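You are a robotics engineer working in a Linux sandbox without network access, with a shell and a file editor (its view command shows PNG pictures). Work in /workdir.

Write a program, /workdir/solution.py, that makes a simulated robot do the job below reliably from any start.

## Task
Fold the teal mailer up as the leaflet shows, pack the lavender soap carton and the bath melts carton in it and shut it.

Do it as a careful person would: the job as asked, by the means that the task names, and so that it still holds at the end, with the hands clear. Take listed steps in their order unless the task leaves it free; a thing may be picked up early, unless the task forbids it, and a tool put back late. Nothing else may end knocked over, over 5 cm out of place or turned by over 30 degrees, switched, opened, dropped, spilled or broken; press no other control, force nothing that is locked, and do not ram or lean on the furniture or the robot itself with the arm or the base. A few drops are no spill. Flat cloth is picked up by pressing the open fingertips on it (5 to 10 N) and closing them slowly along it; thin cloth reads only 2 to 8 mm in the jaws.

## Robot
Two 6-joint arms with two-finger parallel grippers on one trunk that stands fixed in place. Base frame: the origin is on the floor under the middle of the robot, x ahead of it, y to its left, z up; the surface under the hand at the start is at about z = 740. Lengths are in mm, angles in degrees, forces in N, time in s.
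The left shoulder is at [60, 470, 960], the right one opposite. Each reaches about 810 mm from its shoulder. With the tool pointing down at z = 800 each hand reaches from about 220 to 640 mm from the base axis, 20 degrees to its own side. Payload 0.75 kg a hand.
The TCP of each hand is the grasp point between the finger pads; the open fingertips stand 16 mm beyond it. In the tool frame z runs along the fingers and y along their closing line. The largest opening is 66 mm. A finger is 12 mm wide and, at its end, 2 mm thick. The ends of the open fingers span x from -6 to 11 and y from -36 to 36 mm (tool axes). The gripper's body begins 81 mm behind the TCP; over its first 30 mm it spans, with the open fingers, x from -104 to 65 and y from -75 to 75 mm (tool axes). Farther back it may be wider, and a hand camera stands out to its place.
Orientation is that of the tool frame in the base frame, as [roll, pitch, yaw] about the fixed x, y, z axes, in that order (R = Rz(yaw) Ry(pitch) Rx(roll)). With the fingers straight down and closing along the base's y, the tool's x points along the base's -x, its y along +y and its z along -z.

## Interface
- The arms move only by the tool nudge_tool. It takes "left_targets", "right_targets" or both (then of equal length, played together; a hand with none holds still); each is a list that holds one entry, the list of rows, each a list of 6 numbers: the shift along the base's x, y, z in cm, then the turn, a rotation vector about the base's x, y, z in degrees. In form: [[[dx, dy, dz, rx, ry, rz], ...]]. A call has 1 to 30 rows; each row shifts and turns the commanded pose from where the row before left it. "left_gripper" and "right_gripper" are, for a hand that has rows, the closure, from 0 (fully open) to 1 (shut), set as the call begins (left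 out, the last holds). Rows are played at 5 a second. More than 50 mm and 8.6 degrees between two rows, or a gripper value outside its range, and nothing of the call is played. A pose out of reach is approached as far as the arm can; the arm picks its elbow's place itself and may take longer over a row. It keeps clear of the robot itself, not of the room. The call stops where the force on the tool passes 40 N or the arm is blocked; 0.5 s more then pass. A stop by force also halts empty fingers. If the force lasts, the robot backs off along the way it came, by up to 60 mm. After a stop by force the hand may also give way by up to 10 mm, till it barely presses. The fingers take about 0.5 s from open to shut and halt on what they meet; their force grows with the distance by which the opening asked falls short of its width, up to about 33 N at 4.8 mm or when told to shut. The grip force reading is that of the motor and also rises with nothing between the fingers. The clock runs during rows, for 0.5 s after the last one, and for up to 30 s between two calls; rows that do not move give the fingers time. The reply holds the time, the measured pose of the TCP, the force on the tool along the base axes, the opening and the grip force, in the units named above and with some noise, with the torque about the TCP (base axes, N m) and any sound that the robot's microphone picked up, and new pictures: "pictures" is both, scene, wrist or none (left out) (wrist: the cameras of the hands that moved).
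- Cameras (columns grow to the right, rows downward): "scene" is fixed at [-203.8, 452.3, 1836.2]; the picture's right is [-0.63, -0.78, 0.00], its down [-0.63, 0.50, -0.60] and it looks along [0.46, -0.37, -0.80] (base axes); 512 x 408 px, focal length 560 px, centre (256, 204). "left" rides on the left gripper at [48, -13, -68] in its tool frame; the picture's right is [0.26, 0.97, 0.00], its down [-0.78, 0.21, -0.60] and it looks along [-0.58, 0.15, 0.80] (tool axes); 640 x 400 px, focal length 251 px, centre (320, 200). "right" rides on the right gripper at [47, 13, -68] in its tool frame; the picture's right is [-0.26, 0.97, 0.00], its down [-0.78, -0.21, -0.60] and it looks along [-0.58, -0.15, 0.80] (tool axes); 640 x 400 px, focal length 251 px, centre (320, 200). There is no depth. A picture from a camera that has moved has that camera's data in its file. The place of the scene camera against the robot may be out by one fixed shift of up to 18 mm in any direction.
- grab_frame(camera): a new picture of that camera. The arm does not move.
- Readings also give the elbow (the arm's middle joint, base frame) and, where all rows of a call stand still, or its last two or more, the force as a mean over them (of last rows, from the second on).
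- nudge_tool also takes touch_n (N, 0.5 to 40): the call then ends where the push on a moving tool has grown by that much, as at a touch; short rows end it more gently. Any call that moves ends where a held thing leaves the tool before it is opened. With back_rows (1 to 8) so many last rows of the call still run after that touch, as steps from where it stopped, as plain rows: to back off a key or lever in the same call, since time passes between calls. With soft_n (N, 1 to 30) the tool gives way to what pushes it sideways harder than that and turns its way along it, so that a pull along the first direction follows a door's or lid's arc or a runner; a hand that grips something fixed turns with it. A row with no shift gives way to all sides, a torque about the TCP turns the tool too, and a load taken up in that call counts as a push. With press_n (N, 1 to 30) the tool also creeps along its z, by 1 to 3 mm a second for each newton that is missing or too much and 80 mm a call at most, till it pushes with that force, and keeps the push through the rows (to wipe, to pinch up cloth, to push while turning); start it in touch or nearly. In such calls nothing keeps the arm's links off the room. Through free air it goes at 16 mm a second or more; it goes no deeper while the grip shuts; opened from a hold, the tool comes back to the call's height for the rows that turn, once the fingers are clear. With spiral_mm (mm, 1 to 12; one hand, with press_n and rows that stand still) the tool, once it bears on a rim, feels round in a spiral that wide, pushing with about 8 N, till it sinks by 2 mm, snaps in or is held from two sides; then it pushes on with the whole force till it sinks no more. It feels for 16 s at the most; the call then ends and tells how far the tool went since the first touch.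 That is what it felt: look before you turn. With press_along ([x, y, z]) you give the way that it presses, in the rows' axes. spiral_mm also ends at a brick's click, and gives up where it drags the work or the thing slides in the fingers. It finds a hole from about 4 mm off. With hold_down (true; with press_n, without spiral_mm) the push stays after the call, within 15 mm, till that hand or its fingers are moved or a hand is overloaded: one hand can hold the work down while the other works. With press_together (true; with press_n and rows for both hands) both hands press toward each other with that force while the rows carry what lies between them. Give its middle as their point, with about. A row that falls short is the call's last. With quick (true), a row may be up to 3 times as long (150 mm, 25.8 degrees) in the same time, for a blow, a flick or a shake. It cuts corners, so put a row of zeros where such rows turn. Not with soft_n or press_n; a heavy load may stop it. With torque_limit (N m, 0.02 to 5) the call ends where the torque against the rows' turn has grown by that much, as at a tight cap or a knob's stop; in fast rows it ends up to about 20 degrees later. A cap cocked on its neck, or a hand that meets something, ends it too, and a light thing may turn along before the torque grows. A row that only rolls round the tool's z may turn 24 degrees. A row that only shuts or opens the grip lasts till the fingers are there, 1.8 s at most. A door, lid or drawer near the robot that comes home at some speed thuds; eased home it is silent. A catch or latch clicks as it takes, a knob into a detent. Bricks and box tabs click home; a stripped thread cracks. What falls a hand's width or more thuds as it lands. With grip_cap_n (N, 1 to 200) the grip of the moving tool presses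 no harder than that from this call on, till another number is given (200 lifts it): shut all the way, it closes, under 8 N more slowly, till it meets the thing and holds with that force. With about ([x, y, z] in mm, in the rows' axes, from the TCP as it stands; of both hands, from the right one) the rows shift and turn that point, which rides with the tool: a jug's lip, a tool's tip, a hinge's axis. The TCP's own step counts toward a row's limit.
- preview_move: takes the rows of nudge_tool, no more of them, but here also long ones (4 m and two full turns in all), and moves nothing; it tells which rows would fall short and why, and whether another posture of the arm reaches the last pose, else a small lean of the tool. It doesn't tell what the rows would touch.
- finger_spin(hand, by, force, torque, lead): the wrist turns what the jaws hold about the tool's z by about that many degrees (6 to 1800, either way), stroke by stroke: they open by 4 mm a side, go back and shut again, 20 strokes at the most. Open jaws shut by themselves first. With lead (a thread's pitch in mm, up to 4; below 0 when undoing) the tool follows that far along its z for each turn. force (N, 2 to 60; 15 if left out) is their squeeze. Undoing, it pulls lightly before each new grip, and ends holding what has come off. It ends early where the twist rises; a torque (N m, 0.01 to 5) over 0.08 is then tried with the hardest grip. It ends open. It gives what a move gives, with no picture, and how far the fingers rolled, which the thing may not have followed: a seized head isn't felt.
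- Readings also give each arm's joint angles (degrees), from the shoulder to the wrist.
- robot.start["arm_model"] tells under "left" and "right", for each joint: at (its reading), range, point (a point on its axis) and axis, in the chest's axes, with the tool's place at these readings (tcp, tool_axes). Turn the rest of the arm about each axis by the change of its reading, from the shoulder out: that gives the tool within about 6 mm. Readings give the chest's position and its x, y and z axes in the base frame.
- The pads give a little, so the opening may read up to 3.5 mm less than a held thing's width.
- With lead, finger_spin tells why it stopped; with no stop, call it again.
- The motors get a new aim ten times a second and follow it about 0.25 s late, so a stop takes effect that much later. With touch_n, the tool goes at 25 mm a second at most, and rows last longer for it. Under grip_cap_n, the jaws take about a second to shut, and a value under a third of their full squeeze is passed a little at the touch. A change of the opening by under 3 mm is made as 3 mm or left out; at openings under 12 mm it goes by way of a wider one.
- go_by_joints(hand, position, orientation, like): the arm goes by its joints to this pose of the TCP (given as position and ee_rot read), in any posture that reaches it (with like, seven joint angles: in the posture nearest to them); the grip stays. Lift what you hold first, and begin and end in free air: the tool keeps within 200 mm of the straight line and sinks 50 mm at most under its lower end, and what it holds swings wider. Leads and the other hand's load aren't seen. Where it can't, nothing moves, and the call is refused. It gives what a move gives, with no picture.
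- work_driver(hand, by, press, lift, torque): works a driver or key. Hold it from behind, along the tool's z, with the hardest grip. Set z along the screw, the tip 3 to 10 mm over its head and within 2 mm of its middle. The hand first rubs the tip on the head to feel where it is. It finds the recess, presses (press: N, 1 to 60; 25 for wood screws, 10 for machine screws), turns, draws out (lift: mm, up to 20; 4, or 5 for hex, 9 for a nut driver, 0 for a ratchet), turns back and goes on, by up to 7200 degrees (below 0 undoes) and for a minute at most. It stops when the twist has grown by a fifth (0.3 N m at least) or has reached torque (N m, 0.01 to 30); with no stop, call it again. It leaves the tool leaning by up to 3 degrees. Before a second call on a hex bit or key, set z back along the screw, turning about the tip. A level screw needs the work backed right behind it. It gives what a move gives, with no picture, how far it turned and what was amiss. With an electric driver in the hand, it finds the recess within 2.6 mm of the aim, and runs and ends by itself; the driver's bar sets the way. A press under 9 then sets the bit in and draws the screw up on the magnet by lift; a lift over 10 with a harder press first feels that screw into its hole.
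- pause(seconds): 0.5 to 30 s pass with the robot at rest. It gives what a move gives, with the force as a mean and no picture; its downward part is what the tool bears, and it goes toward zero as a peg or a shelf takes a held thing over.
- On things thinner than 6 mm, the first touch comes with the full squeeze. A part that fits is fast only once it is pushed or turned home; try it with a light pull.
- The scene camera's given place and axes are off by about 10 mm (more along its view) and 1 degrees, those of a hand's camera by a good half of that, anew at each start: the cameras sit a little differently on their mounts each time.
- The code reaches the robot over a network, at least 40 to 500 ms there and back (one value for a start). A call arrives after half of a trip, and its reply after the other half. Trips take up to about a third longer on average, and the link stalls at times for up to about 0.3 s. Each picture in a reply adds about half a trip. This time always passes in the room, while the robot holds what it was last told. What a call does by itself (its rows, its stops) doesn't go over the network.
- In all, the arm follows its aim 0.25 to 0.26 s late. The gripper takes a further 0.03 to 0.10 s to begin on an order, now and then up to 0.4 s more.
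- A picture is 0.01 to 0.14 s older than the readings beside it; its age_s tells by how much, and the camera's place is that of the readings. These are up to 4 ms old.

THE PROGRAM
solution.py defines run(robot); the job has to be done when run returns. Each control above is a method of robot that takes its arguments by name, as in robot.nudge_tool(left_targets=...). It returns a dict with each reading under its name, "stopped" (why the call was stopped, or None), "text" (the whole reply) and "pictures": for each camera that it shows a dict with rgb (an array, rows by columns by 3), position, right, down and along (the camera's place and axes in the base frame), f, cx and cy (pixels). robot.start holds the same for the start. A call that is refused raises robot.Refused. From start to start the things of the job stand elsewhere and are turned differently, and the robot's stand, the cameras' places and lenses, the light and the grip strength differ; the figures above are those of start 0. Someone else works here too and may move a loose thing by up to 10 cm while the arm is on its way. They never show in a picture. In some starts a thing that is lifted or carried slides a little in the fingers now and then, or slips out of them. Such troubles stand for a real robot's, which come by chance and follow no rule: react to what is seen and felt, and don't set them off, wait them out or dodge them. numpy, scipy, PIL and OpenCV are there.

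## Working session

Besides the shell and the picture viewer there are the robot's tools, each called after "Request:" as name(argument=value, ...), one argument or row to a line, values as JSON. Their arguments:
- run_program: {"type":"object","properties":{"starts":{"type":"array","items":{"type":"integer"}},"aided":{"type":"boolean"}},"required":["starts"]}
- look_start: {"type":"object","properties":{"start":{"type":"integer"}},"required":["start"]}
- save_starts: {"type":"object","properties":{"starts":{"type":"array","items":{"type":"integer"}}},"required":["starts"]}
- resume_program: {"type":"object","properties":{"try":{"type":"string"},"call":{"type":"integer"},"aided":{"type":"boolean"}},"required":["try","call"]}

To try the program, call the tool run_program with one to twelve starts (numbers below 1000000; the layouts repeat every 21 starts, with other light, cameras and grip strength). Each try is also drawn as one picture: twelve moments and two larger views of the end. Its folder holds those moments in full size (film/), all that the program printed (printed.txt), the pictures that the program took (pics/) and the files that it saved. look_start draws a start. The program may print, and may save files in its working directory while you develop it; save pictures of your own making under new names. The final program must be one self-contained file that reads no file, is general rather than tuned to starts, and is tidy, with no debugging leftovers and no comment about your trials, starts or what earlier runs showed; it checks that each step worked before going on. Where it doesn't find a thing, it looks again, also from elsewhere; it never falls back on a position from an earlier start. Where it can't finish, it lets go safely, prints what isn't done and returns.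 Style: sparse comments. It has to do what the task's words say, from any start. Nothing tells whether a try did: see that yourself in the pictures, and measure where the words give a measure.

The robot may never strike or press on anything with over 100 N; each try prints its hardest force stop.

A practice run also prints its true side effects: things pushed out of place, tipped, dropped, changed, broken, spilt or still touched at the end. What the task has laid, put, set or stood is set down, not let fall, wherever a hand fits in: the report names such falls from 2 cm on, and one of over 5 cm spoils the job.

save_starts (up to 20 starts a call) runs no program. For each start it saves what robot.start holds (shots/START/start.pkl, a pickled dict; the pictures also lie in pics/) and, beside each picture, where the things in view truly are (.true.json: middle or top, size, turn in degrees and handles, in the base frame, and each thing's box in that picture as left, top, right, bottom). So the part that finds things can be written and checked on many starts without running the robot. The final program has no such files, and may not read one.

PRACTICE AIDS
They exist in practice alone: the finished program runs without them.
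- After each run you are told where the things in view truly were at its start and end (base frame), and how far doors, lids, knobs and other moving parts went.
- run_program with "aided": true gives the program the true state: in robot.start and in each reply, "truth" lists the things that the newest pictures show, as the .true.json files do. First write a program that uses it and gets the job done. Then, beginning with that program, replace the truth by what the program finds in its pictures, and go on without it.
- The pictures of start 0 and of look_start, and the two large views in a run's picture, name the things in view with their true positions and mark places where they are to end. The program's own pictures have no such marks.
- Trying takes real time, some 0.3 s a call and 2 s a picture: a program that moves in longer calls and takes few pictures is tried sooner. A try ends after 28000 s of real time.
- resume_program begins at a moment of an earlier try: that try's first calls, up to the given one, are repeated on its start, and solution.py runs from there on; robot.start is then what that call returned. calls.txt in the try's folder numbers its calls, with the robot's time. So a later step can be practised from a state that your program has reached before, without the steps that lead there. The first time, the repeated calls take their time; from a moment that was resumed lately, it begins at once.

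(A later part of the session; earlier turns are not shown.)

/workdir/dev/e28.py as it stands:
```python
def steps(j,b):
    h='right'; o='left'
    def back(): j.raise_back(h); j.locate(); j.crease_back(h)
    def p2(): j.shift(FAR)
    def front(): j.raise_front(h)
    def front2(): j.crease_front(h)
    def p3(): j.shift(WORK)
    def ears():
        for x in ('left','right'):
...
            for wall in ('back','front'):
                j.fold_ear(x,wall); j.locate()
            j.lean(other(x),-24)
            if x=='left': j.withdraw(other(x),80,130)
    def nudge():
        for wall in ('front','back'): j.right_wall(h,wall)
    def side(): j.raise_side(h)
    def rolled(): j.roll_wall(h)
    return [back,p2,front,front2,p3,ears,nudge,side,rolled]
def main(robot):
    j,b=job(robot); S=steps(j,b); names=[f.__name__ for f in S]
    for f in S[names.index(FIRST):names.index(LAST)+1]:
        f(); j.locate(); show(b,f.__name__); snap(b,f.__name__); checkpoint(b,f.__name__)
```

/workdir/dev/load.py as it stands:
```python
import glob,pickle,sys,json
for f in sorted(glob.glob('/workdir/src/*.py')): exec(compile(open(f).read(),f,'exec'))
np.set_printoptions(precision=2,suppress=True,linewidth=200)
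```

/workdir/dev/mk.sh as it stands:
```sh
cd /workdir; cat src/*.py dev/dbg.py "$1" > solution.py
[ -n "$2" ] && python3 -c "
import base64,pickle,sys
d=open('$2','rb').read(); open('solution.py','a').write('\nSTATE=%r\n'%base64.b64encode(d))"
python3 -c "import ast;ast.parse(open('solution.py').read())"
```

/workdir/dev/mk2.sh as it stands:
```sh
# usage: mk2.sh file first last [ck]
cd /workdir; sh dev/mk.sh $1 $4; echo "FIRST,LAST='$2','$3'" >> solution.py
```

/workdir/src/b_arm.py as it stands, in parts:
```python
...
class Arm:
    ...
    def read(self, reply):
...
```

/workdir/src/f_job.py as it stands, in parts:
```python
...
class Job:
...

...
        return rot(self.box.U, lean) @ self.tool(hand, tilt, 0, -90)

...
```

```bash
cd /workdir && python3 - <<'E'
s=open('src/f_job.py').read()
s=s.replace("""    def wall_tool(self, hand, tilt, lean=23):
        return""","""    def wall_tool(self, hand, tilt, lean=None):
        lean = np.interp(tilt, (5, 25), (23, 14)) if lean is None else lean
        return""")
open('src/f_job.py','w').write(s)
E
sh dev/mk2.sh dev/e28.py ears rolled && python3 dev/mock.py "x=405,y=0,yaw=-90,stiff=1.2,folds={'back':90,'front':89,'left back ear':-22,'right back ear':-22,'left front ear':-18,'right front ear':-18}" | cut -c1-260 | tail -22; sh dev/mk2.sh dev/e28.py back rolled runs/026_start15/p1.ck
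```

```text
#69 185s let go r:e0,0,0 F1,0,2 | 405,5 -89.3  RBE=82 RFE=83 RIW=16 ROW=39 RWT=4 r_tipm~right inner:5
#70 185s side  | 405,5 -89.3  BW=87 FW=88 LBE=82 LFE=80 RBE=82 RFE=83 RIW=16 ROW=39 RWT=4 
CHECKPOINT side 70 185.3
#71 188s over r:e0,0,0 F-2,-1,2 | 405,6 -89.3   
#72 189s over r:e0,0,0 F-1,-1,-2 | 405,6 -89.3  ROW=42 r_tipp~right inner:0
#73 190s over r:e2,-1,1 F1,-2,-1 | 405,6 -89.3  RBE=87 RFE=87 RIW=19 ROW=68 RWT=6 r_tipp~right inner:2
#74 191s over r:e2,-1,0 F-1,-4,2 | 405,6 -89.3  BW=89 RBE=90 RFE=90 ROW=90 r_tipp~right inner:4
#75 192s over r:e2,-1,0 F0,-7,5 | 405,6 -89.4  RIW=28 RWT=17 r_tipp~right inner:8
#76 193s over r:e1,0,0 F-1,-3,6 | 405,6 -89.4  RIW=30 RWT=38 r_tipp~right inner:9
#77 194s over r:e1,-1,0 F3,-2,8 | 405,6 -89.4  RWT=57 r_tipp~right inner:10
#78 195s roll 102 w30.2 r:e1,-4,-1 F-3,-3,9 | 405,6 -89.4  RIW=33 ROW=87 RWT=78 r_tipp~right inner:9
#79 196s roll 120 w25.3 r:e1,-4,0 F-4,-2,9 | 405,6 -89.4  RIW=36 RWT=88 r_tipp~right inner:10
#80 197s roll 138 w25.1 r:e2,-2,4 F1,-3,9 | 405,6 -89.4  RWT=96 r_tipp~right inner:10
#81 198s roll 156 w22.3 r:e6,-2,9 F-8,-6,14 | 405,6 -89.2  RIW=49 ROW=89 RWT=99 r_tipp~right inner:9 r_bracket~tuck:11
#82 199s roll 172 w14.5 r:e11,-1,15 F0,-11,10 | 407,7 -88.1  RIW=67 r_bracket~tuck:15 r_tipp~right inner:10 r_fingerm~right outer:3
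   ! 83 click
#83 200s shut w10.6 r:e13,0,16 F-4,-13,15 | 408,7 -87.8  RIW=89 RWT=92 r_bracket~tuck:16 r_tipp~right inner:18 r_fingerm~right outer:19 r_fingerp~right inner:10 l_rail~r_rail:12
#85 202s pinched w10.2 r:e13,1,16 F-6,-12,13 | 408,7 -87.6   l_rail~r_rail:10 r_bracket~tuck:17 r_tipp~right inner:31 r_fingerp~right inner:12 r_fingerm~right outer:30 r_tipm~right outer:1
#86 202s open r:e16,-2,15 F-1,-9,5 | 408,7 -87.5  RIW=83 RWT=85 l_rail~r_rail:8 r_bracket~tuck:14 r_tipp~right inner:26 r_fingerp~right inner:11 r_tipm~right outer:1 r_fingerm~right outer:30 r_bracket~lid:13
#87 202s rolled  | 408,7 -87.5  BW=89 FW=88 LBE=82 LFE=80 RBE=89 RFE=89 RIW=83 ROW=89 RWT=85 
CHECKPOINT rolled 87 202.5
  {'left': array([  51.,   43.,   86.,    4.,   34., -131.]), 'right': array([ 55.,  38.,  89., -31.,  44.,  79.])} real 56s
```

```bash
cd /workdir; ls; ls src dev; wc -l src/*.py dev/*.py; cat dev/mk2.sh; cat dev/e28.py
```

```text
dev
pics
runs
shots
solution.py
src
start0
tmp
dev:
dbg.py
e10.py
e11.py
e12.py
e13.py
e14.py
e15.py
e16.py
e17.py
e18.py
e19.py
e2.py
e20.py
e21.py
e22.py
e23.py
e24.py
e25.py
e26.py
e27.py
e28.py
e29.py
e3.py
e30.py
e31.py
e32.py
e33.py
e34.py
e35.py
e4.py
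e5.py
e6.py
e7.py
e8.py
e9.py
flatfit.py
kin.py
last.sh
lib0.py
load.py
mk.sh
mk2.sh
mock.py
mont.py
mv.py

src:
a_kin.py
b_arm.py
c_box.py
f_job.py
   112 src/a_kin.py
   182 src/b_arm.py
    83 src/c_box.py
   390 src/f_job.py
   103 dev/dbg.py
    17 dev/e10.py
    16 dev/e11.py
    23 dev/e12.py
    13 dev/e13.py
    24 dev/e14.py
    15 dev/e15.py
    19 dev/e16.py
    21 dev/e17.py
    12 dev/e18.py
     4 dev/e19.py
    20 dev/e2.py
    13 dev/e20.py
     8 dev/e21.py
    29 dev/e22.py
    12 dev/e23.py
     7 dev/e24.py
    28 dev/e25.py
     4 dev/e26.py
    10 dev/e27.py
    23 dev/e28.py
    10 dev/e29.py
    25 dev/e3.py
    24 dev/e30.py
    28 dev/e31.py
    26 dev/e32.py
    27 dev/e33.py
    10 dev/e34.py
    13 dev/e35.py
    26 dev/e4.py
    31 dev/e5.py
    30 dev/e6.py
    37 dev/e7.py
    26 dev/e8.py
    15 dev/e9.py
    58 dev/flatfit.py
    28 dev/kin.py
    52 dev/lib0.py
     3 dev/load.py
   143 dev/mock.py
    13 dev/mont.py
     9 dev/mv.py
  1822 total
# usage: mk2.sh file first last [ck]
cd /workdir; sh dev/mk.sh $1 $4; echo "FIRST,LAST='$2','$3'" >> solution.py
def steps(j,b):
    h='right'; o='left'
    def back(): j.raise_back(h); j.locate(); j.crease_back(h)
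    def p2(): j.shift(FAR)
    def front(): j.raise_front(h)
    def front2(): j.crease_front(h)
    def p3(): j.shift(WORK)
    def ears():
        for x in ('left','right'):
            j.hold_floor(other(x)); j.lean(other(x),24); j.locate(); show(b,'leant')
            for wall in ('back','front'):
                j.fold_ear(x,wall); j.locate()
            j.lean(other(x),-24)
            if x=='left': j.withdraw(other(x),80,130)
    def nudge():
        for wall in ('front','back'): j.right_wall(h,wall)
    def side(): j.raise_side(h)
    def rolled(): j.roll_wall(h)
    return [back,p2,front,front2,p3,ears,nudge,side,rolled]
def main(robot):
    j,b=job(robot); S=steps(j,b); names=[f.__name__ for f in S]
    for f in S[names.index(FIRST):names.index(LAST)+1]:
        f(); j.locate(); show(b,f.__name__); snap(b,f.__name__); checkpoint(b,f.__name__)
```

```bash
cd /workdir; cat src/f_job.py
```

```text
# ---------------------------------------------------------------- the job

NEAR, FAR, WORK = Mailer(315, -25, -115), Mailer(448, -35, -80), Mailer(405, 0, -90)
DECK = vec(185, 845)


def other(hand):
    return HANDS[hand == 'left']


def sin(degrees):
    return np.sin(np.radians(degrees))


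def cos(degrees):
    return np.cos(np.radians(degrees))


class Job:
    def __init__(self, robot):
        self.robot, self.body = robot, Body(robot)
        self.arms = self.body.arms
        self.box = None

    def tool(self, hand, tilt, bearing, camera):
        """Tool axes: leaning by tilt toward the hand's own side (bearing 0), the lid (90) or the robot (-90)."""
        out = -SIDE[hand] * self.box.U
        back = sin(tilt) * (cos(bearing) * out + sin(bearing) * self.box.V) + cos(tilt) * Z
        return aim_tool(-back, cos(camera) * out + sin(camera) * self.box.V)

    def spot(self, hand, u, v, w=0.0, panel='base', folds=()):
        """A point of the mailer, with u counted toward that hand's side."""
        name = panel if panel in PANELS else f'{hand} {panel}'
        folds = {n if n in PANELS else f'{hand} {n}': a for n, a in dict(folds).items()}
        return self.box.folded(folds).at(-SIDE[hand] * u, v, w, name)

    def go(self, hand, ways, width=None, step=12, squeeze=200):
        """Play one hand's waypoints; if the other holds the mailer down, it braces against their pushes."""
        paths, holder = {hand: ways if isinstance(ways, list) else [ways]}, self.arms[other(hand)]
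        pushes = [way.push * vec(1, 1, 0) for way in paths[hand]]
        if holder.push[2] < -12 and (np.any(pushes) or np.any(holder.push[:2])):
            paths[holder.hand] = [Way(push=holder.push[2] * Z - 0.8 * push) for push in pushes]
        self.body.move(step=step, grip=None if width is None else {hand: width}, squeeze=squeeze, **paths)

    def wait(self, seconds):
        self.body.take(self.robot.pause(seconds=seconds))

    def room(self, hand, postures):
        """How clear the hand is of the mailer, the other hand, the table and the deck in each posture."""
        balls = [self.arms[hand].balls(q) for q in postures]
        centres, radii = np.vstack([c for c, _ in balls]), np.concatenate([r for _, r in balls])
        theirs, their_radii = self.arms[other(hand)].balls(self.arms[other(hand)].q)
        free = np.min([centres[:, 2] - TABLE, (np.linalg.norm(centres[:, None] - theirs, axis=2) - their_radii).min(1),
                       np.linalg.norm(np.maximum(centres[:, [0, 2]] - DECK, 0), axis=1), self.box.distance(centres)], axis=0)
        return (free - radii).reshape(len(postures), -1).min(1)

    def travel(self, hand, way, width=None, then=()):
        """Swing through free air to a waypoint, by a detour if the straight way is not clear."""
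        arm, best = self.arms[hand], None
        ends = arm.aim, arm.posture(way)
        enough = min(20, *(self.room(hand, ends) - 3))
        for back, out, up in ((0, 0, 0), (0, 0, 50), (0, 70, 30), (30, 70, 90), (30, 150, 60), (80, 150, 140)):
            shift = vec(-back, out * SIDE[hand], up)
            stops = [arm.solve(arm.pose(q)[0] + shift, arm.pose(q)[1], q)[0] for q in ends if up] + [ends[1]]
            room = self.room(hand, np.vstack([np.linspace(a, b, 14) for a, b in zip([ends[0]] + stops, stops)])).min()
            if best is None or room > best[0]:
                best = room, stops
            if room >= enough:
                break
        if best[0] < enough:
            log('   tight travel', hand, round(best[0]), round(enough))
        self.body.move(step=45, turn=12, grip=None if width is None else {hand: width},
                       **{hand: [Way(q=q, point=way.point) for q in best[1]] + list(then)})

    def withdraw(self, hand, distance=60, out=0, width=None):
        """Take the hand back along its fingers and up, then out to its side."""
        arm = self.arms[hand]
        p, R = arm.pose(arm.aim)
        back = p + 8 * Z - distance * R[:, 2]
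        self.go(hand, [Way(p + 8 * Z), Way(back), Way(back - out * SIDE[hand] * self.box.U)], width, 25)

    def plant(self, hand, p, force, point=TIP):
        """Set a fingertip down from just above and press; gives the place where it bears."""
        arm = self.arms[hand]
        self.go(hand, Way(p + 7 * Z, point=point), step=8)
        self.body.settle(hand, within=1.5)
        for depth in (0, 2, 4, 6, 8, 11):
            self.go(hand, [Way(p - depth * Z, point=point), Way(push=-min(force, 6) * Z, point=point)], step=4)
            at = arm.pose(point=point)[0]
            if arm.force[2] > 3.5 and at[2] > p[2] - depth - 0.3:
                break
        else:
            raise Failed(f'the {hand} hand found nothing to press on')
        arm.aim = arm.solve(at, arm.pose(arm.aim)[1], arm.aim, point)[0]
        if force > 6:
            self.go(hand, Way(push=-force * Z, point=point))
        return at

    def hold(self, hand, u, v, tilt, bearing, camera, force=18, width=0):
        """Press the mailer to the table with the fingertips."""
        R = self.tool(hand, tilt, bearing, camera)
        p = self.spot(hand, u, v, CARD)
        self.travel(hand, Way(p + 20 * Z - 85 * R[:, 2], R), width, [Way(p + 20 * Z)])
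        self.plant(hand, p + 2.5 * sin(tilt) * Z, force)

    def drag(self, goal, grips, tools):
        """Slide the mailer to a new place under a fingertip of each hand."""
        start, force = self.box, 9
        for h in HANDS:
            p, R = start.at(*grips[h], CARD), tools[h]
            self.travel(h, Way(p + 20 * Z - 85 * R[:, 2], R), 0, [Way(p + 20 * Z)])
        first = {h: self.plant(h, start.at(*grips[h], CARD + 2.5), force) for h in HANDS}
        paths = {h: [] for h in HANDS}
        for t in np.linspace(0, 1, 5)[1:]:
            box = Mailer(start.x + (goal.x - start.x) * t, start.y + (goal.y - start.y) * t, start.yaw + wrap(goal.yaw - start.yaw) * t)
            turn = box.R @ start.R.T
            for h, path in paths.items():
                p = box.at(0, 0) + turn @ (first[h] - start.at(0, 0))
                path.append(Way(p, tools[h], force * (0.6 * unit(p - (path[-1].p if path else first[h]) + 1e-6) - Z)))
        self.body.move(step=14, **paths)
        show(self.body, 'dragged', *HANDS)
        self.body.move(**{h: Way(push=-3 * Z) for h in HANDS})
        ends = {h: self.arms[h].pose() for h in HANDS}
        self.body.move(step=25, **{h: [Way(p + 8 * Z), Way(p + 20 * Z - 85 * R[:, 2])] for h, (p, R) in ends.items()})

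    def shift(self, goal):
        """Drag the mailer, with its back wall up, by its side flaps."""
        tools = {h: aim_tool(-Z - 0.25 * SIDE[h] * Y + 0.05 * self.box.V, SIDE[h] * (Y - self.box.U)) for h in HANDS}
        self.drag(goal, {h: (-SIDE[h] * 180, -8) for h in HANDS}, tools)

    def slide(self, hand, shift):
        """Take the mailer along under the fingertip that holds it."""
        arm = self.arms[hand]
        self.go(hand, Way(push=-9 * Z))
        self.go(hand, [Way(push=5 * unit(shift) - 9 * Z), Way(arm.pose(arm.aim)[0] + shift, push=5 * unit(shift) - 9 * Z), Way(push=-3 * Z)], step=16)

    def pry(self, hand, edge, out, pivot, axis, camera, lifts):
        """Raise a flat panel's edge by friction and ease it back, so that it keeps a bend. Gives the table's height as felt."""
        arm, holder, width = self.arms[hand], self.arms[other(hand)], 24
        R = aim_tool(-cos(11) * Z - sin(11) * out, camera)
        point, along = finger(R, out, width), np.cross(Z, out)
        inward = along * np.clip(unit(holder.pose()[0] - edge) @ along, -0.15, 0.15) - out
        pivot = pivot * vec(1, 1, 0) + TABLE * Z

        def way(angle, force, back=0):
            p = floor + pivot + rot(axis, angle) @ (edge + back * out - pivot)
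            return Way(p, rot(axis, 0.85 * angle) @ R, force * rot(axis, 0.7 * angle) @ inward, point)
        self.travel(hand, Way(edge + 5 * out + 45 * Z, R, point=point), width)
        for angle, force in lifts:
            floor = Z * (self.plant(hand, edge + 5 * out, 5, point) - edge)[2]
            self.go(hand, Way(edge + floor - out, push=7 * inward - 4 * Z, point=point))
            self.go(hand, Way(push=force * inward - 2 * Z, point=point))
            edge = edge + out * np.clip((arm.pose(point=point)[0] - edge) @ out, -5, 4)
            self.go(hand, [way(angle / 2, force), way(angle, force)], step=5)
            self.wait(4)
            slip = (way(angle, 0).p - arm.pose(point=point)[0]) @ rot(axis, angle) @ out
            show(self.body, f'pried {angle} slip {slip:.1f} floor {floor[2]:.1f}', hand)
            eased = [way(0.6 * angle - 3, force), way(0.6 * angle - 3, 0, 3)] if slip < 7 else [way(angle, 0, 3)]
            self.go(hand, eased + [Way(edge + 12 * out + Z * (eased[-1].p - edge + 5)[2], R, point=point)], step=6)
            show(self.body, 'eased', hand)
        return floor

    def hook(self, hand, edge, out, R, depth, width=0, point=TIP):
        """Bring a fingertip down before a raised edge; gives the waypoint under that edge."""
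        self.travel(hand, Way(edge + 16 * out + 30 * Z, R, point=point), width, [Way(edge + 10 * out + 3.5 * Z, point=point)])
        self.body.settle(hand)
        show(self.body, 'low', hand)
        return Way(edge - depth * out + 3.5 * Z, point=point)

    def bend(self, hand, panel, u, v, folds, R, force=0.0, gap=1.0):
        """Waypoint with the shut tips against the outside of a panel that is folded so far."""
        p, inward = self.spot(hand, u, v, -gap, panel, folds), self.spot(hand, u, v, 1 - gap, panel, folds)
        steep = max(0.0, (p - inward)[2] - 0.3) * 4 * (panel in ('front', 'lid'))
        return Way(p, R, force * unit(inward - p - steep * Z))

    def crease(self, hand, way, seconds):
        """Push on till the tips have come to the waypoint, and give the crease time to set."""
        arm, force = self.arms[hand], np.linalg.norm(way.push)
        inward = way.push / force
        for _ in range(5):
            short = (way.p - arm.pose()[0]) @ inward
            log('      short', round(short, 1), round(force, 1))
            if short < 1.5:
                break
            force += min(0.3 * short, 1.5)
            self.go(hand, Way(push=force * inward))
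        self.wait(seconds)
        show(self.body, f'crease {force:.1f} short {(way.p - arm.pose()[0]) @ inward:.1f}', hand)

    def raise_back(self, hand):
        self.hold(other(hand), 10, -30, 42, 0, 90)
        self.locate()
        box, side = self.box, -SIDE[hand] * self.box.U
        out = cos(20) * box.V + sin(20) * side
        floor = self.pry(hand, self.spot(hand, 102, 215.6), out, box.at(0, 56.3), box.U, side - sin(20) * out, [(33, 6)])
        floor = cheat(self, floor, {'back': 6})

        R = self.tool(hand, 59, 0, -90)
        point = finger(R, -Z, 66)
        ways = [self.hook(hand, self.spot(hand, 77, 255) + floor, side, R, 15, 66, point)]
        for angle in (20, 40, 65, 90, 65, 42):
            R = aim_tool(self.tool(hand, 68, angle / 6, 0)[:, 2], rot(box.U, 0.75 * angle) @ -box.V)
            ways.append(Way(self.spot(hand, 58, 250, -3, 'lid', {'back': angle, 'lid': 7}), R, point=point))
        self.go(hand, ways[:5], step=16)
        self.wait(2)
        show(self.body, '90', hand)
        self.go(hand, ways[5:] + [Way(ways[-1].p + 45 * side + 15 * Z, point=point)], step=22)
        show(self.body, 'rel', hand)
        self.slide(other(hand), 60 * X)
        self.withdraw(other(hand))

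    def crease_back(self, hand):
        def way(angle, u, v, gap, tilt, bearing=0, force=1.5):
            return self.bend(hand, 'lid', u, v, {'back': angle, 'lid': max(v - 120, 0) / 16}, self.tool(hand, tilt, bearing, bearing - 90), force, gap)
        self.hold(other(hand), 150, 10, 43, 8, 90)
        self.locate()
        rest = self.box.folds['back']
        self.go(hand, [way(rest - 8, 125, 250, 10, 70, 0, 0), way(rest - 8, 60, 250, 10, 70, 0, 0)], 0, step=22)
        ways = [way(60, 55, 250, 8, 70), way(78, 55, 245, 6, 68, 15), way(93, 50, 195, 2, 60, 45), way(104, 40, 140, 2, 52, 52, 2),
                way(116, 30, 108, 2, 44, 45, 4), way(135, 25, 105, 2, 33, 35, 5.5), way(153, 25, 104, 2, 22, 30, 11)]
        self.go(hand, ways, step=16)
        self.crease(hand, ways[-1], 6)
        self.go(hand, [Way(w.p, w.R) for w in ways[-2:2:-1]] + [way(74, 50, 150, 3, 56, 55, 0), way(66, 190, 165, 3, 45, 30, 0)], step=22)
        self.withdraw(other(hand))

    def raise_front(self, hand):
        self.hold(other(hand), 27, -4, 27, -18, 90, 20)
        self.lean(other(hand), 5)
        self.locate()
        box, side = self.box, -SIDE[hand] * self.box.U
        floor = self.pry(hand, self.spot(hand, 70, -119), -box.V, box.at(0, -56.3), -box.U, -side, ((13, 7), (36, 9)))
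        floor = cheat(self, floor, {'front': 10})
        self.go(hand, Way(self.spot(hand, 80, -135, 60), self.tool(hand, 0, 0, 180)), step=20)
        self.locate()
        R = self.tool(hand, 42, -90, 0)
        point = finger(R, -Z, 66)
        ways = [self.hook(hand, self.spot(hand, 62, -118) + floor, -self.box.V, R, 11, 66, point)]
        ways[0].push = 1.5 * self.box.V
        for angle, v, gap, force in ((35, -105, 7, 3), (55, -101, 3, 3.5), (75, -100, 1, 4.5), (98, -100, 1, 5)):
            ways.append(self.bend(hand, 'front', 62, v, {'front': angle}, R, force, gap))
            ways[-1].point = point
        for w in ways:
            self.go(hand, w, step=9)
            show(self.body, 'carry', hand)
        self.wait(2)
        self.go(hand, [Way(w.p, point=point) for w in ways[-2:1:-1]] + [Way(self.spot(hand, 70, -112, 30), point=point),
                                                                        Way(self.spot(hand, 90, -118, 90), point=point)], step=18)
        self.lean(other(hand), -5)
        self.withdraw(other(hand), 70)

    def crease_front(self, hand):
        def way(angle, tilt, force=0.0, gap=4.0):
            return self.bend(hand, 'front', -28, -100, {'front': angle}, self.tool(hand, tilt, -90, -90), force, gap)
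        self.hold(other(hand), 72, 20, 48, 0, 90)
        self.locate()
        first = way(self.box.folds['front'], 36, 0, 22)
        self.travel(hand, Way(first.p + 55 * Z, first.R), 0, [first])
        ways = [way(70, 36, 3, 8), way(88, 36, 4), way(105, 36, 5), way(122, 37, 6), way(138, 38, 6.5), way(157, 38, 11)]
        for w in ways:
            self.go(hand, w, step=9)
            show(self.body, 'carry', hand)
        self.crease(hand, ways[-1], 6)
        self.go(hand, [Way(w.p, w.R) for w in ways[-2::-1]] + [Way(self.spot(hand, -20, -85, 95)), Way(self.spot(hand, 130, -85, 110))], step=16)
        self.withdraw(other(hand), 90)

    def right_wall(self, hand, wall):
        """Nudge the front or back wall upright again."""
        if wall == 'back':
            R = self.tool(hand, 60, 12, -80)
            ways = [self.bend(hand, 'wing', u, 185, {wall: angle, 'lid': 3, 'wing': 5}, R, force, 4) for u, angle, force in ((175, 66, 0), (112, 66, 0), (112, 100, 1))]
        else:
            R = self.tool(hand, 56, -22, -22)
            ways = [self.bend(hand, wall, u, -100, {wall: angle}, R, force, 4) for u, angle, force in ((150, 62, 0), (78, 62, 0), (78, 102, 2))]
        self.travel(hand, ways[0], 0, ways[1:2])
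        self.go(hand, [ways[2], ways[2]], step=14)
        show(self.body, 'nudge', hand)
        self.go(hand, [ways[1], ways[0]], step=18)

    def hold_floor(self, hand):
        self.hold(hand, 40, -8, 17, -30, 90)

    def lean(self, hand, degrees):
        """Rock the holding hand toward the lid, whose wings then stand back from the ears."""
        arm = self.arms[hand]
        self.go(hand, Way(R=rot(self.box.U, -degrees) @ arm.pose(arm.aim)[1], push=arm.push))

    def fold_ear(self, hand, wall):
        s, ear = (1 if wall == 'back' else -1), wall + ' ear'
        first, last = (10, -20) if s > 0 else (-10, 5)

        def way(angle, force=0.0, gap=2.0, u=131):
            bearing = first + (last - first) * np.clip(angle / 110, 0, 1)
            R = self.tool(hand, 50 - angle / 35, bearing, 90 if s > 0 else bearing)
            return self.bend(hand, ear, u, 86 if s > 0 else -73 - min(max(angle - 50, 0) / 4, 12), {ear: angle}, R, force, gap)
        rest = min(self.box.folds[f'{hand} {ear}'], 0)
        self.travel(hand, way(rest, 0, 16, 175), 0, [way(rest, 0, 16)])
        ways = [way(rest, 0, 6), way(5, 1, 5), way(30, 1.5, 5), way(60, 1.5), way(90, 2), way(115, 2), way(138, 2)]
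        self.go(hand, ways)
        self.crease(hand, ways[-1], 6)
        self.go(hand, [way(115), way(90), way(65), Way(self.spot(hand, 175, 15 * s, 75))], step=18)

    def wall_tool(self, hand, tilt, lean=None):
        lean = np.interp(tilt, (5, 25), (23, 14)) if lean is None else lean
        return rot(self.box.U, lean) @ self.tool(hand, tilt, 0, -90)

    def raise_side(self, hand):
        box, side = self.box, -SIDE[hand] * self.box.U
        floor = self.pry(hand, self.spot(hand, 225, -8), side, self.spot(hand, 156, 0), np.cross(side, Z), box.V, [(44, 6.5)])
        floor = cheat(self, floor, {hand + ' top': 4, hand + ' inner': 16})
        R = self.wall_tool(hand, 60, 0)
        point = finger(R, -Z, 66)
        ways = [self.hook(hand, self.spot(hand, 223, -10) + floor, side, R, 38, 66, point)]
        for angle in (8, 25, 45, 65, 86):
            p = self.spot(hand, 178, -10, -1, 'inner', {'outer': angle, 'top': 20, 'inner': 3})
            ways.append(Way(p + floor, self.wall_tool(hand, 62 - angle / 4, angle / 5), point=point))
        for w in ways:
            self.go(hand, w, step=14)
            show(self.body, 'up', hand)
        self.wait(1)
        self.go(hand, [ways[-2], ways[-3], Way(ways[-3].p + 12 * side - 10 * Z, point=point),
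                       Way(ways[-3].p + 75 * side + 50 * Z, point=point), Way(ways[-3].p + 115 * side + 25 * Z, point=point)], step=25)
        show(self.body, 'let go', hand)

    def roll_wall(self, hand):
        """Roll the side wall over the ears, pressing close to the narrow top so that its stiffer crease folds too."""
        side = -SIDE[hand] * self.box.U

        def way(outer, turn, u, width, tilt, force=0.0, gap=0.5):
            R = self.wall_tool(hand, tilt)
            top = min(0.72 * turn, 91)
            w = self.bend(hand, 'inner', u, -10, {'outer': outer, 'top': top, 'inner': turn - top}, R, force, gap)
            w.point = finger(R, -side, width)
            return w
        for w in (way(40, 12, 180, 40, 46, 0, 25), way(45, 15, 180, 40, 46, 0, 5), way(68, 22, 178, 40, 46, 1.5), way(90, 24, 177, 40, 46, 3),
                  way(90, 45, 177, 40, 44, 6), way(90, 65, 176, 40, 38, 8), way(90, 85, 176, 40, 32, 9)):
            self.go(hand, w, 40, step=14)
            show(self.body, 'over', hand)
        snap(self.body, 'up', hand, az=180, el=5)
        for turn, u, width, tilt, force in ((102, 176, 30, 25, 9), (120, 177, 25, 18, 8), (138, 182, 25, 11, 5), (156, 192, 22, 4, 2), (172, 200, 14, 0, 0)):
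            w = way(90, turn, u, width, tilt, force)
            self.go(hand, w, width, step=8)
            show(self.body, f'roll {turn} w{self.arms[hand].width}', hand)
            if turn in (120, 156):
                snap(self.body, str(turn), hand, az=180, el=5)
        self.go(hand, Way(self.spot(hand, 89.7, -10, 26), self.wall_tool(hand, -2)), 8, squeeze=12)
        show(self.body, f'shut w{self.arms[hand].width}', hand)
        self.go(hand, Way(), 0)
        self.wait(1)
        show(self.body, f'pinched w{self.arms[hand].width}', hand)
        self.go(hand, Way(), 30)
        show(self.body, 'open', hand)
        snap(self.body, 'open', hand, 'scene', az=180)

    def grasp_tools(self, hand, carton):
        """Tool axes that reach the carton across its short side, the most upright first."""
        x, y, yaw, size = carton
        home = unit(vec(60 - x, 470 * SIDE[hand] - y, 0))
        long = rot(Z, yaw)[:, 1]
        for lean in (0, 10, 20, 30):
            back = unit(Z + np.tan(np.radians(lean)) * (long * (home @ long) + 0.4 * (home - long * (home @ long))))
            for camera in sorted((long, -long), key=lambda c: -c @ home):
                yield aim_tool(-back, camera)

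    def carry_carton(self, hand, carton, goal, yaws, clear):
        """Take the carton and set it down at the goal, turned to one of these yaws."""
        arm, (x, y, yaw, size) = self.arms[hand], carton
        p = vec(x, y, TABLE + 6)
        for R, turn in ((R, rot(Z, to - yaw)) for R in self.grasp_tools(hand, carton) for to in yaws):
            try:
                q = [arm.posture(Way(at + z * Z, axes)) for at, axes in ((p, R), (goal, turn @ R)) for z in (0, clear)]
            except Failed:
                continue
            if max(np.abs(j[5]) for j in q) < 160 and max(j[1] for j in q) < 66:
                break
        else:
            raise Failed('a carton is out of reach')
        self.travel(hand, Way(p + 80 * Z, R), 66, [Way(p + 30 * Z)])
        self.body.settle(hand)
        self.go(hand, Way(p), step=10)
        self.body.move(grip={hand: 0}, squeeze=9, **{hand: Way()})
        self.wait(0.7)
        show(self.body, f'gripped {arm.width}', hand)
        self.go(hand, [Way(p + 15 * Z), Way(p + clear * Z)], step=20)
        self.body.move(step=30, turn=10, **{hand: [Way(q=q[3]), Way(goal + 20 * Z)]})
        self.body.settle(hand)
        self.go(hand, Way(goal + 5 * Z), step=6)
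        self.body.move(grip={hand: size[0] + 9}, **{hand: Way()})
        self.go(hand, [Way(goal + 25 * Z), Way(goal + clear * Z)], step=20)
```

```bash
cd /workdir; cat src/b_arm.py src/c_box.py
```

```text
# ---------------------------------------------------------------- motion

STIFFNESS = vec(1.38, 4.4, 5.1, 0.85, 1.3, 0.4)
SAG = vec(0, 0.11, 0.12, 0, 0.1, 0)
PLAY = vec(0.26, 0.15, 0.36, 0.11, 0.11, 0.28)
PLAY_LOADED = vec(0, 0.05, 0.03, 0, 0, 0)


class Arm:
    """One arm: its calibration, the pose that it is meant to have and the pose that it was told."""

    def __init__(self, hand):
        self.hand, self.side = hand, SIDE[hand]
        self.offset, self.shift, self.mount = np.zeros(6), np.zeros(3), np.zeros(6)
        self.bias, self.slack, self.push = np.zeros(6), np.zeros(6), np.zeros(3)
        self.q = self.aim = self.told = None
        self.point, self.adrift = TIP, True

    def read(self, reply):
        h = self.hand
        q = np.delete(np.array(reply[h + '_joint angles'], float), 2)
        p, R = np.array(reply[h + '_position']), Rotation.from_euler('xyz', reply[h + '_ee_rot'], degrees=True).as_matrix()
        self.q = q + np.clip(inverse(h, p, R, q, steps=2)[0] - q, -0.07, 0.07)
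        self.read_pose = p, R
        self.force = np.array(reply.get(h + '_mean force', reply[h + '_force']))
        self.width = reply[h + '_gripper_width']

    def pose(self, q=None, point=TIP):
        """True place of a point of the tool, and the tool's true axes."""
        p, R = forward(self.hand, (self.q if q is None else q) + self.offset)
        return p + self.shift + R @ point, R

    def solve(self, p, R, q, point=TIP, margin=2.0):
        q, error = inverse(self.hand, p - self.shift - R @ point, R, q + self.offset, margin)
        return q - self.offset, error

    def posture(self, way):
        """Joint angles for a waypoint, with the wrist bent down."""
        best = None
        for roll in (0, 110, -110):
            q, error = self.solve(way.p, way.R, vec(45, 10, 100, 0, 60, roll), way.point)
            cost = 100 * error + 1000 * (q[4] < 8) + abs(q[3]) + abs(q[5]) / 2
            if error < 3 and (best is None or cost < best[0]):
                best = cost, q
        if best is None:
            raise Failed(f'the {self.hand} arm cannot reach {way.p.round()}')
        return best[1]

    def balls(self, q):
        """Centres and radii of balls that cover the hand and the forearm."""
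        p, R, joints, _, _ = chain(self.hand, q + self.offset)
        w = self.width / 2
        hand = np.array([(4, s * y, z, r) for s in (-1, 1) for y, z, r in (
            (w, 8, 8), (w + 6, -15, 16), (w + 12, -45, 26), (25, -93, 34), (55, -93, 30))]
            + [(44, -13 * self.side, -93, 28), (-50, 0, -110, 32), (-80, 0, -110, 32), (0, 0, -140, 40)])
        forearm = [joints[5], joints[4], joints[3], (joints[2] + joints[3]) / 2]
        return np.vstack([p + hand[:, :3] @ R.T, forearm]) + self.shift, np.r_[hand[:, 3], [42] * 4]

    def torque(self, q, push):
        return jacobian(self.hand, q, self.point)[2][:3].T @ push / 1000

    def command(self, q, push):
        """The pose to ask for so that the joints come to q, pushing with that force."""
        load, torque = weight_torque(self.hand, q), self.torque(q, push)
        q = q + self.bias - SAG * load + self.slack * (PLAY + PLAY_LOADED * np.abs(load - torque)) + torque / STIFFNESS
        return forward(self.hand, np.clip(q, Q_LOW + 0.5, Q_HIGH - 0.5))


class Way:
    """A waypoint: where a point of the tool goes, the tool's axes, and the force it pushes with."""

    def __init__(self, p=None, R=None, push=(0, 0, 0), point=TIP, q=None):
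        self.p, self.R, self.push, self.point, self.q = p, R, np.array(push, float), np.array(point, float), q


class Body:
    def __init__(self, robot):
        self.robot = robot
        self.arms = {h: Arm(h) for h in HANDS}
        self.pictures, self.heard = {}, []
        self.take(robot.start)
        for arm in self.arms.values():
            arm.aim, arm.told = arm.q, arm.read_pose

    def take(self, reply):
        self.reply = reply
        for arm in self.arms.values():
            arm.read(reply)
        return reply

    def sync(self, hand, q):
        """Go to these joint angles by an absolute order, so that the commanded pose is known."""
        arm = self.arms[hand]
        arm.slack, arm.push = np.sign(q - arm.q), np.zeros(3)
        p, R = arm.command(q, arm.push)
        self.take(self.robot.go_by_joints(hand=hand, position=p.tolist(), like=np.insert(q, 2, 0).tolist(),
                                          orientation=Rotation.from_matrix(R).as_euler('xyz', degrees=True).tolist()))
        arm.aim, arm.told, arm.adrift = q, (p, R), False

    def plan(self, paths, step, turn):
        """Joint angles and pushes, row by row, along each hand's waypoints."""
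        rows = {h: [(self.arms[h].aim, self.arms[h].push)] for h in paths}
        for i in range(max(map(len, paths.values()))):
            legs, n = {}, 1
            for h, path in paths.items():
                q0, push0 = rows[h][-1]
                way = path[i] if i < len(path) else Way(push=push0)
                p0, R0 = self.arms[h].pose(q0, way.point)
                p1, R1 = self.arms[h].pose(way.q, way.point) if way.q is not None else (way.p, way.R)
                d = np.zeros(3) if p1 is None else p1 - p0
                w = np.zeros(3) if R1 is None else log_rot(R1 @ R0.T)
                legs[h] = way, q0, push0, p0, R0, d, w
                n = max(n, np.linalg.norm(d) / step, np.degrees(np.linalg.norm(w)) / turn, np.linalg.norm(way.push - push0) / 3)
                if way.q is not None:
                    n = max(n, np.abs(way.q - q0).max() / turn, np.abs(way.q - q0)[:3].sum() * 9 / step)
            n = int(np.ceil(n - 1e-6))
            for h, (way, q0, push0, p0, R0, d, w) in legs.items():
                for t in np.arange(1, n + 1) / n:
                    last = rows[h][-1][0]
                    if way.q is not None:
                        q = q0 + (way.q - q0) * t
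                    else:
                        q, error = self.arms[h].solve(p0 + d * t, exp_rot(w * t) @ R0, last, way.point)
                        if error > 3 or q[4] < 6 or np.abs(q - last).max() > 25:
                            raise Failed(f'the {h} arm cannot reach {np.round(p0 + d * t)} ({error:.0f}, {q.round()})')
                    rows[h].append((q, push0 + (way.push - push0) * t))
        return rows

    def move(self, step=12, turn=5, grip=None, squeeze=200, **paths):
        """Play the waypoints of one hand or both together."""
        paths = {h: p if isinstance(p, list) else [p] for h, p in paths.items()}
        plan, arms, poses = self.plan(paths, step, turn), [self.arms[h] for h in paths], []
        for k in range(1, len(plan[arms[0].hand])):
            poses.append([])
            for arm in arms:
                (q0, push0), (q, push) = plan[arm.hand][k - 1:k + 1]
                arm.point = paths[arm.hand][-1].point
                arm.slack = np.clip(arm.slack + (q - q0 + 0.3 * arm.torque(q, push - push0) / STIFFNESS) / 0.12, -1, 1)
                poses[-1].append(arm.command(q, push))
        while poses:
            rows, done, told = [], [], [arm.told for arm in arms]
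            for k, pose in enumerate(poses):
                legs = np.array([np.r_[(p - p0) / 10, np.degrees(log_rot(R @ R0.T))] for (p, R), (p0, R0) in zip(pose, told)])
                n = int(max(np.linalg.norm(legs[:, :3], axis=1).max() / 4.8, np.linalg.norm(legs[:, 3:], axis=1).max() / 8.4)) + 1
                if len(rows) + n > 30:
                    break
                rows, done, told = rows + [legs / n] * n, done + [k] * n, pose
            order = {arm.hand + '_targets': [np.array(rows)[:, i].tolist()] for i, arm in enumerate(arms)}
            if grip:
                order.update({h + '_gripper': float(np.clip(1 - w / 66, 0, 1)) for h, w in grip.items()}, grip_cap_n=squeeze)
            stopped = self.take(self.robot.nudge_tool(**order))['stopped']
            for arm, pose in zip(arms, told):
                arm.told = pose
                if stopped:
                    arm.slack, arm.adrift = np.zeros(6), True
                    arm.told = arm.command(arm.q, np.zeros(3))
            if not stopped:
                poses = poses[done[-1] + 1:]
            elif 'left the tool' in stopped:
                poses = poses[done[int(re.search(r'row (\d+)', stopped)[1]) - 1]:]
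            else:
                for arm in arms:
                    arm.aim, arm.push = arm.q, np.zeros(3)
                raise Failed(stopped)
        for arm in arms:
            arm.aim, arm.push = plan[arm.hand][-1]

    def settle(self, *hands, within=1.0, tries=3):
        """In free air: take out what the soft joints leave between aim and place."""
        for _ in range(tries):
            off = [h for h in hands if np.linalg.norm(self.arms[h].pose()[0] - self.arms[h].pose(self.arms[h].aim)[0]) > within]
            if not off:
                return
            for h in off:
                arm = self.arms[h]
                error = arm.aim - arm.q
                turned = (error * arm.slack < 0) & (np.abs(error) > 0.08)
                arm.slack = np.where(turned, np.sign(error), arm.slack)
                arm.bias = np.clip(arm.bias + 0.8 * error, -2, 2)
            self.move(**{h: Way() for h in off})


# ---------------------------------------------------------------- the mailer
# Box frame: u to the right, v toward the lid, w up from the table. Outlines are those of the flat blank.

CARD = 2.8


def both(half):
    return half + [(-u, v) for u, v in half[::-1] if u]


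def blank():
    """Each panel's parent, a point and the axis of its crease, and its outline."""
    panels = {
        'base': (None, (0, 0), X, both([(93.2, -56.3), (93.2, 56.3)])),
        'front': ('base', (0, -56.3), -X, both([(0, -109), (7.5, -112), (11, -119), (91, -119), (91, -56.3)])),
        'back': ('base', (0, 56.3), X, both([(91, 56.3), (91, 119.5)])),
        'lid': ('back', (0, 119.5), X, both([(82.2, 119.5), (82.2, 229.3)])),
        'tuck': ('lid', (0, 229.3), X, both([(77, 229.3), (76.5, 265), (75, 273), (71, 279), (65, 283.3), (57, 285)]))}
    ear = [(90, 59.5), (139, 59.5), (142, 62.5), (142, 101.8), (118, 115.2), (90, 117.5)]
    wing = [(82.2, 122.5), (91, 124.2), (100, 128), (108, 133.5), (116, 141), (128, 156), (136, 170), (136, 203), (82.2, 223)]
    for hand in HANDS:
        s = -SIDE[hand]
        for name, parent, crease, outline in (
                ('outer', 'base', 93.2, [(93.2, -57.3), (156.3, -57.3), (156.3, 57.3), (93.2, 57.3)]),
                ('top', hand + ' outer', 156.3, [(156.3, -53.2), (163.2, -53.2), (163.2, 53.2), (156.3, 53.2)]),
                ('inner', hand + ' top', 163.2, [(163.2, -53), (225, -50), (225, 50), (163.2, 53)]),
                ('front ear', 'front', 90, [(u, -v) for u, v in ear[::-1]]),
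                ('back ear', 'back', 90, ear),
                ('wing', 'lid', 82.2, wing)):
            panels[f'{hand} {name}'] = parent, (s * crease, 0), -s * Y, [(s * u, v) for u, v in outline[::int(s)]]
    return {n: (parent, vec(*at, CARD / 2), axis, np.array(outline, float)) for n, (parent, at, axis, outline) in panels.items()}


PANELS = blank()


class Mailer:
    """Where the mailer lies and how far each crease is folded."""

    def __init__(self, x, y, yaw, folds=()):
        self.x, self.y, self.yaw = x, y, yaw
        self.folds = {**dict.fromkeys(PANELS, 0.0), **dict(folds)}
        self.R = rot(Z, yaw)
        self.U, self.V = self.R[:, 0], self.R[:, 1]

    def folded(self, folds):
        return Mailer(self.x, self.y, self.yaw, {**self.folds, **folds})

    def frame(self, panel):
        parent, at, axis, _ = PANELS[panel]
        if parent is None:
            return vec(self.x, self.y, TABLE), self.R
        p, R = self.frame(parent)
        turned = R @ rot(axis, self.folds[panel])
        return p + (R - turned) @ at, turned

    def at(self, u, v, w=0.0, panel='base'):
        p, R = self.frame(panel)
        return p + R @ vec(u, v, w)

    def distance(self, points):
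        """How far each point is from the nearest panel."""
        nearest = np.full(len(points), np.inf)
        for name, (_, _, _, outline) in PANELS.items():
            p, R = self.frame(name)
            local = (points - p) @ R
            beside = np.maximum(np.maximum(outline.min(0) - local[:, :2], local[:, :2] - outline.max(0)), 0)
            nearest = np.minimum(nearest, np.sqrt((beside ** 2).sum(1) + local[:, 2] ** 2))
        return nearest


def aim_tool(along, camera):
    """Tool axes with the fingers along that way and the camera's side as near as can be to the other."""
    z = unit(along)
    x = unit(camera - z * (z @ camera))
    return np.column_stack([x, cross(z, x), z])


def finger(R, toward, width):
    """Tip of the finger that stands on that side of the tool."""
    return TIP + Y * np.sign(R[:, 1] @ toward) * width / 2
```

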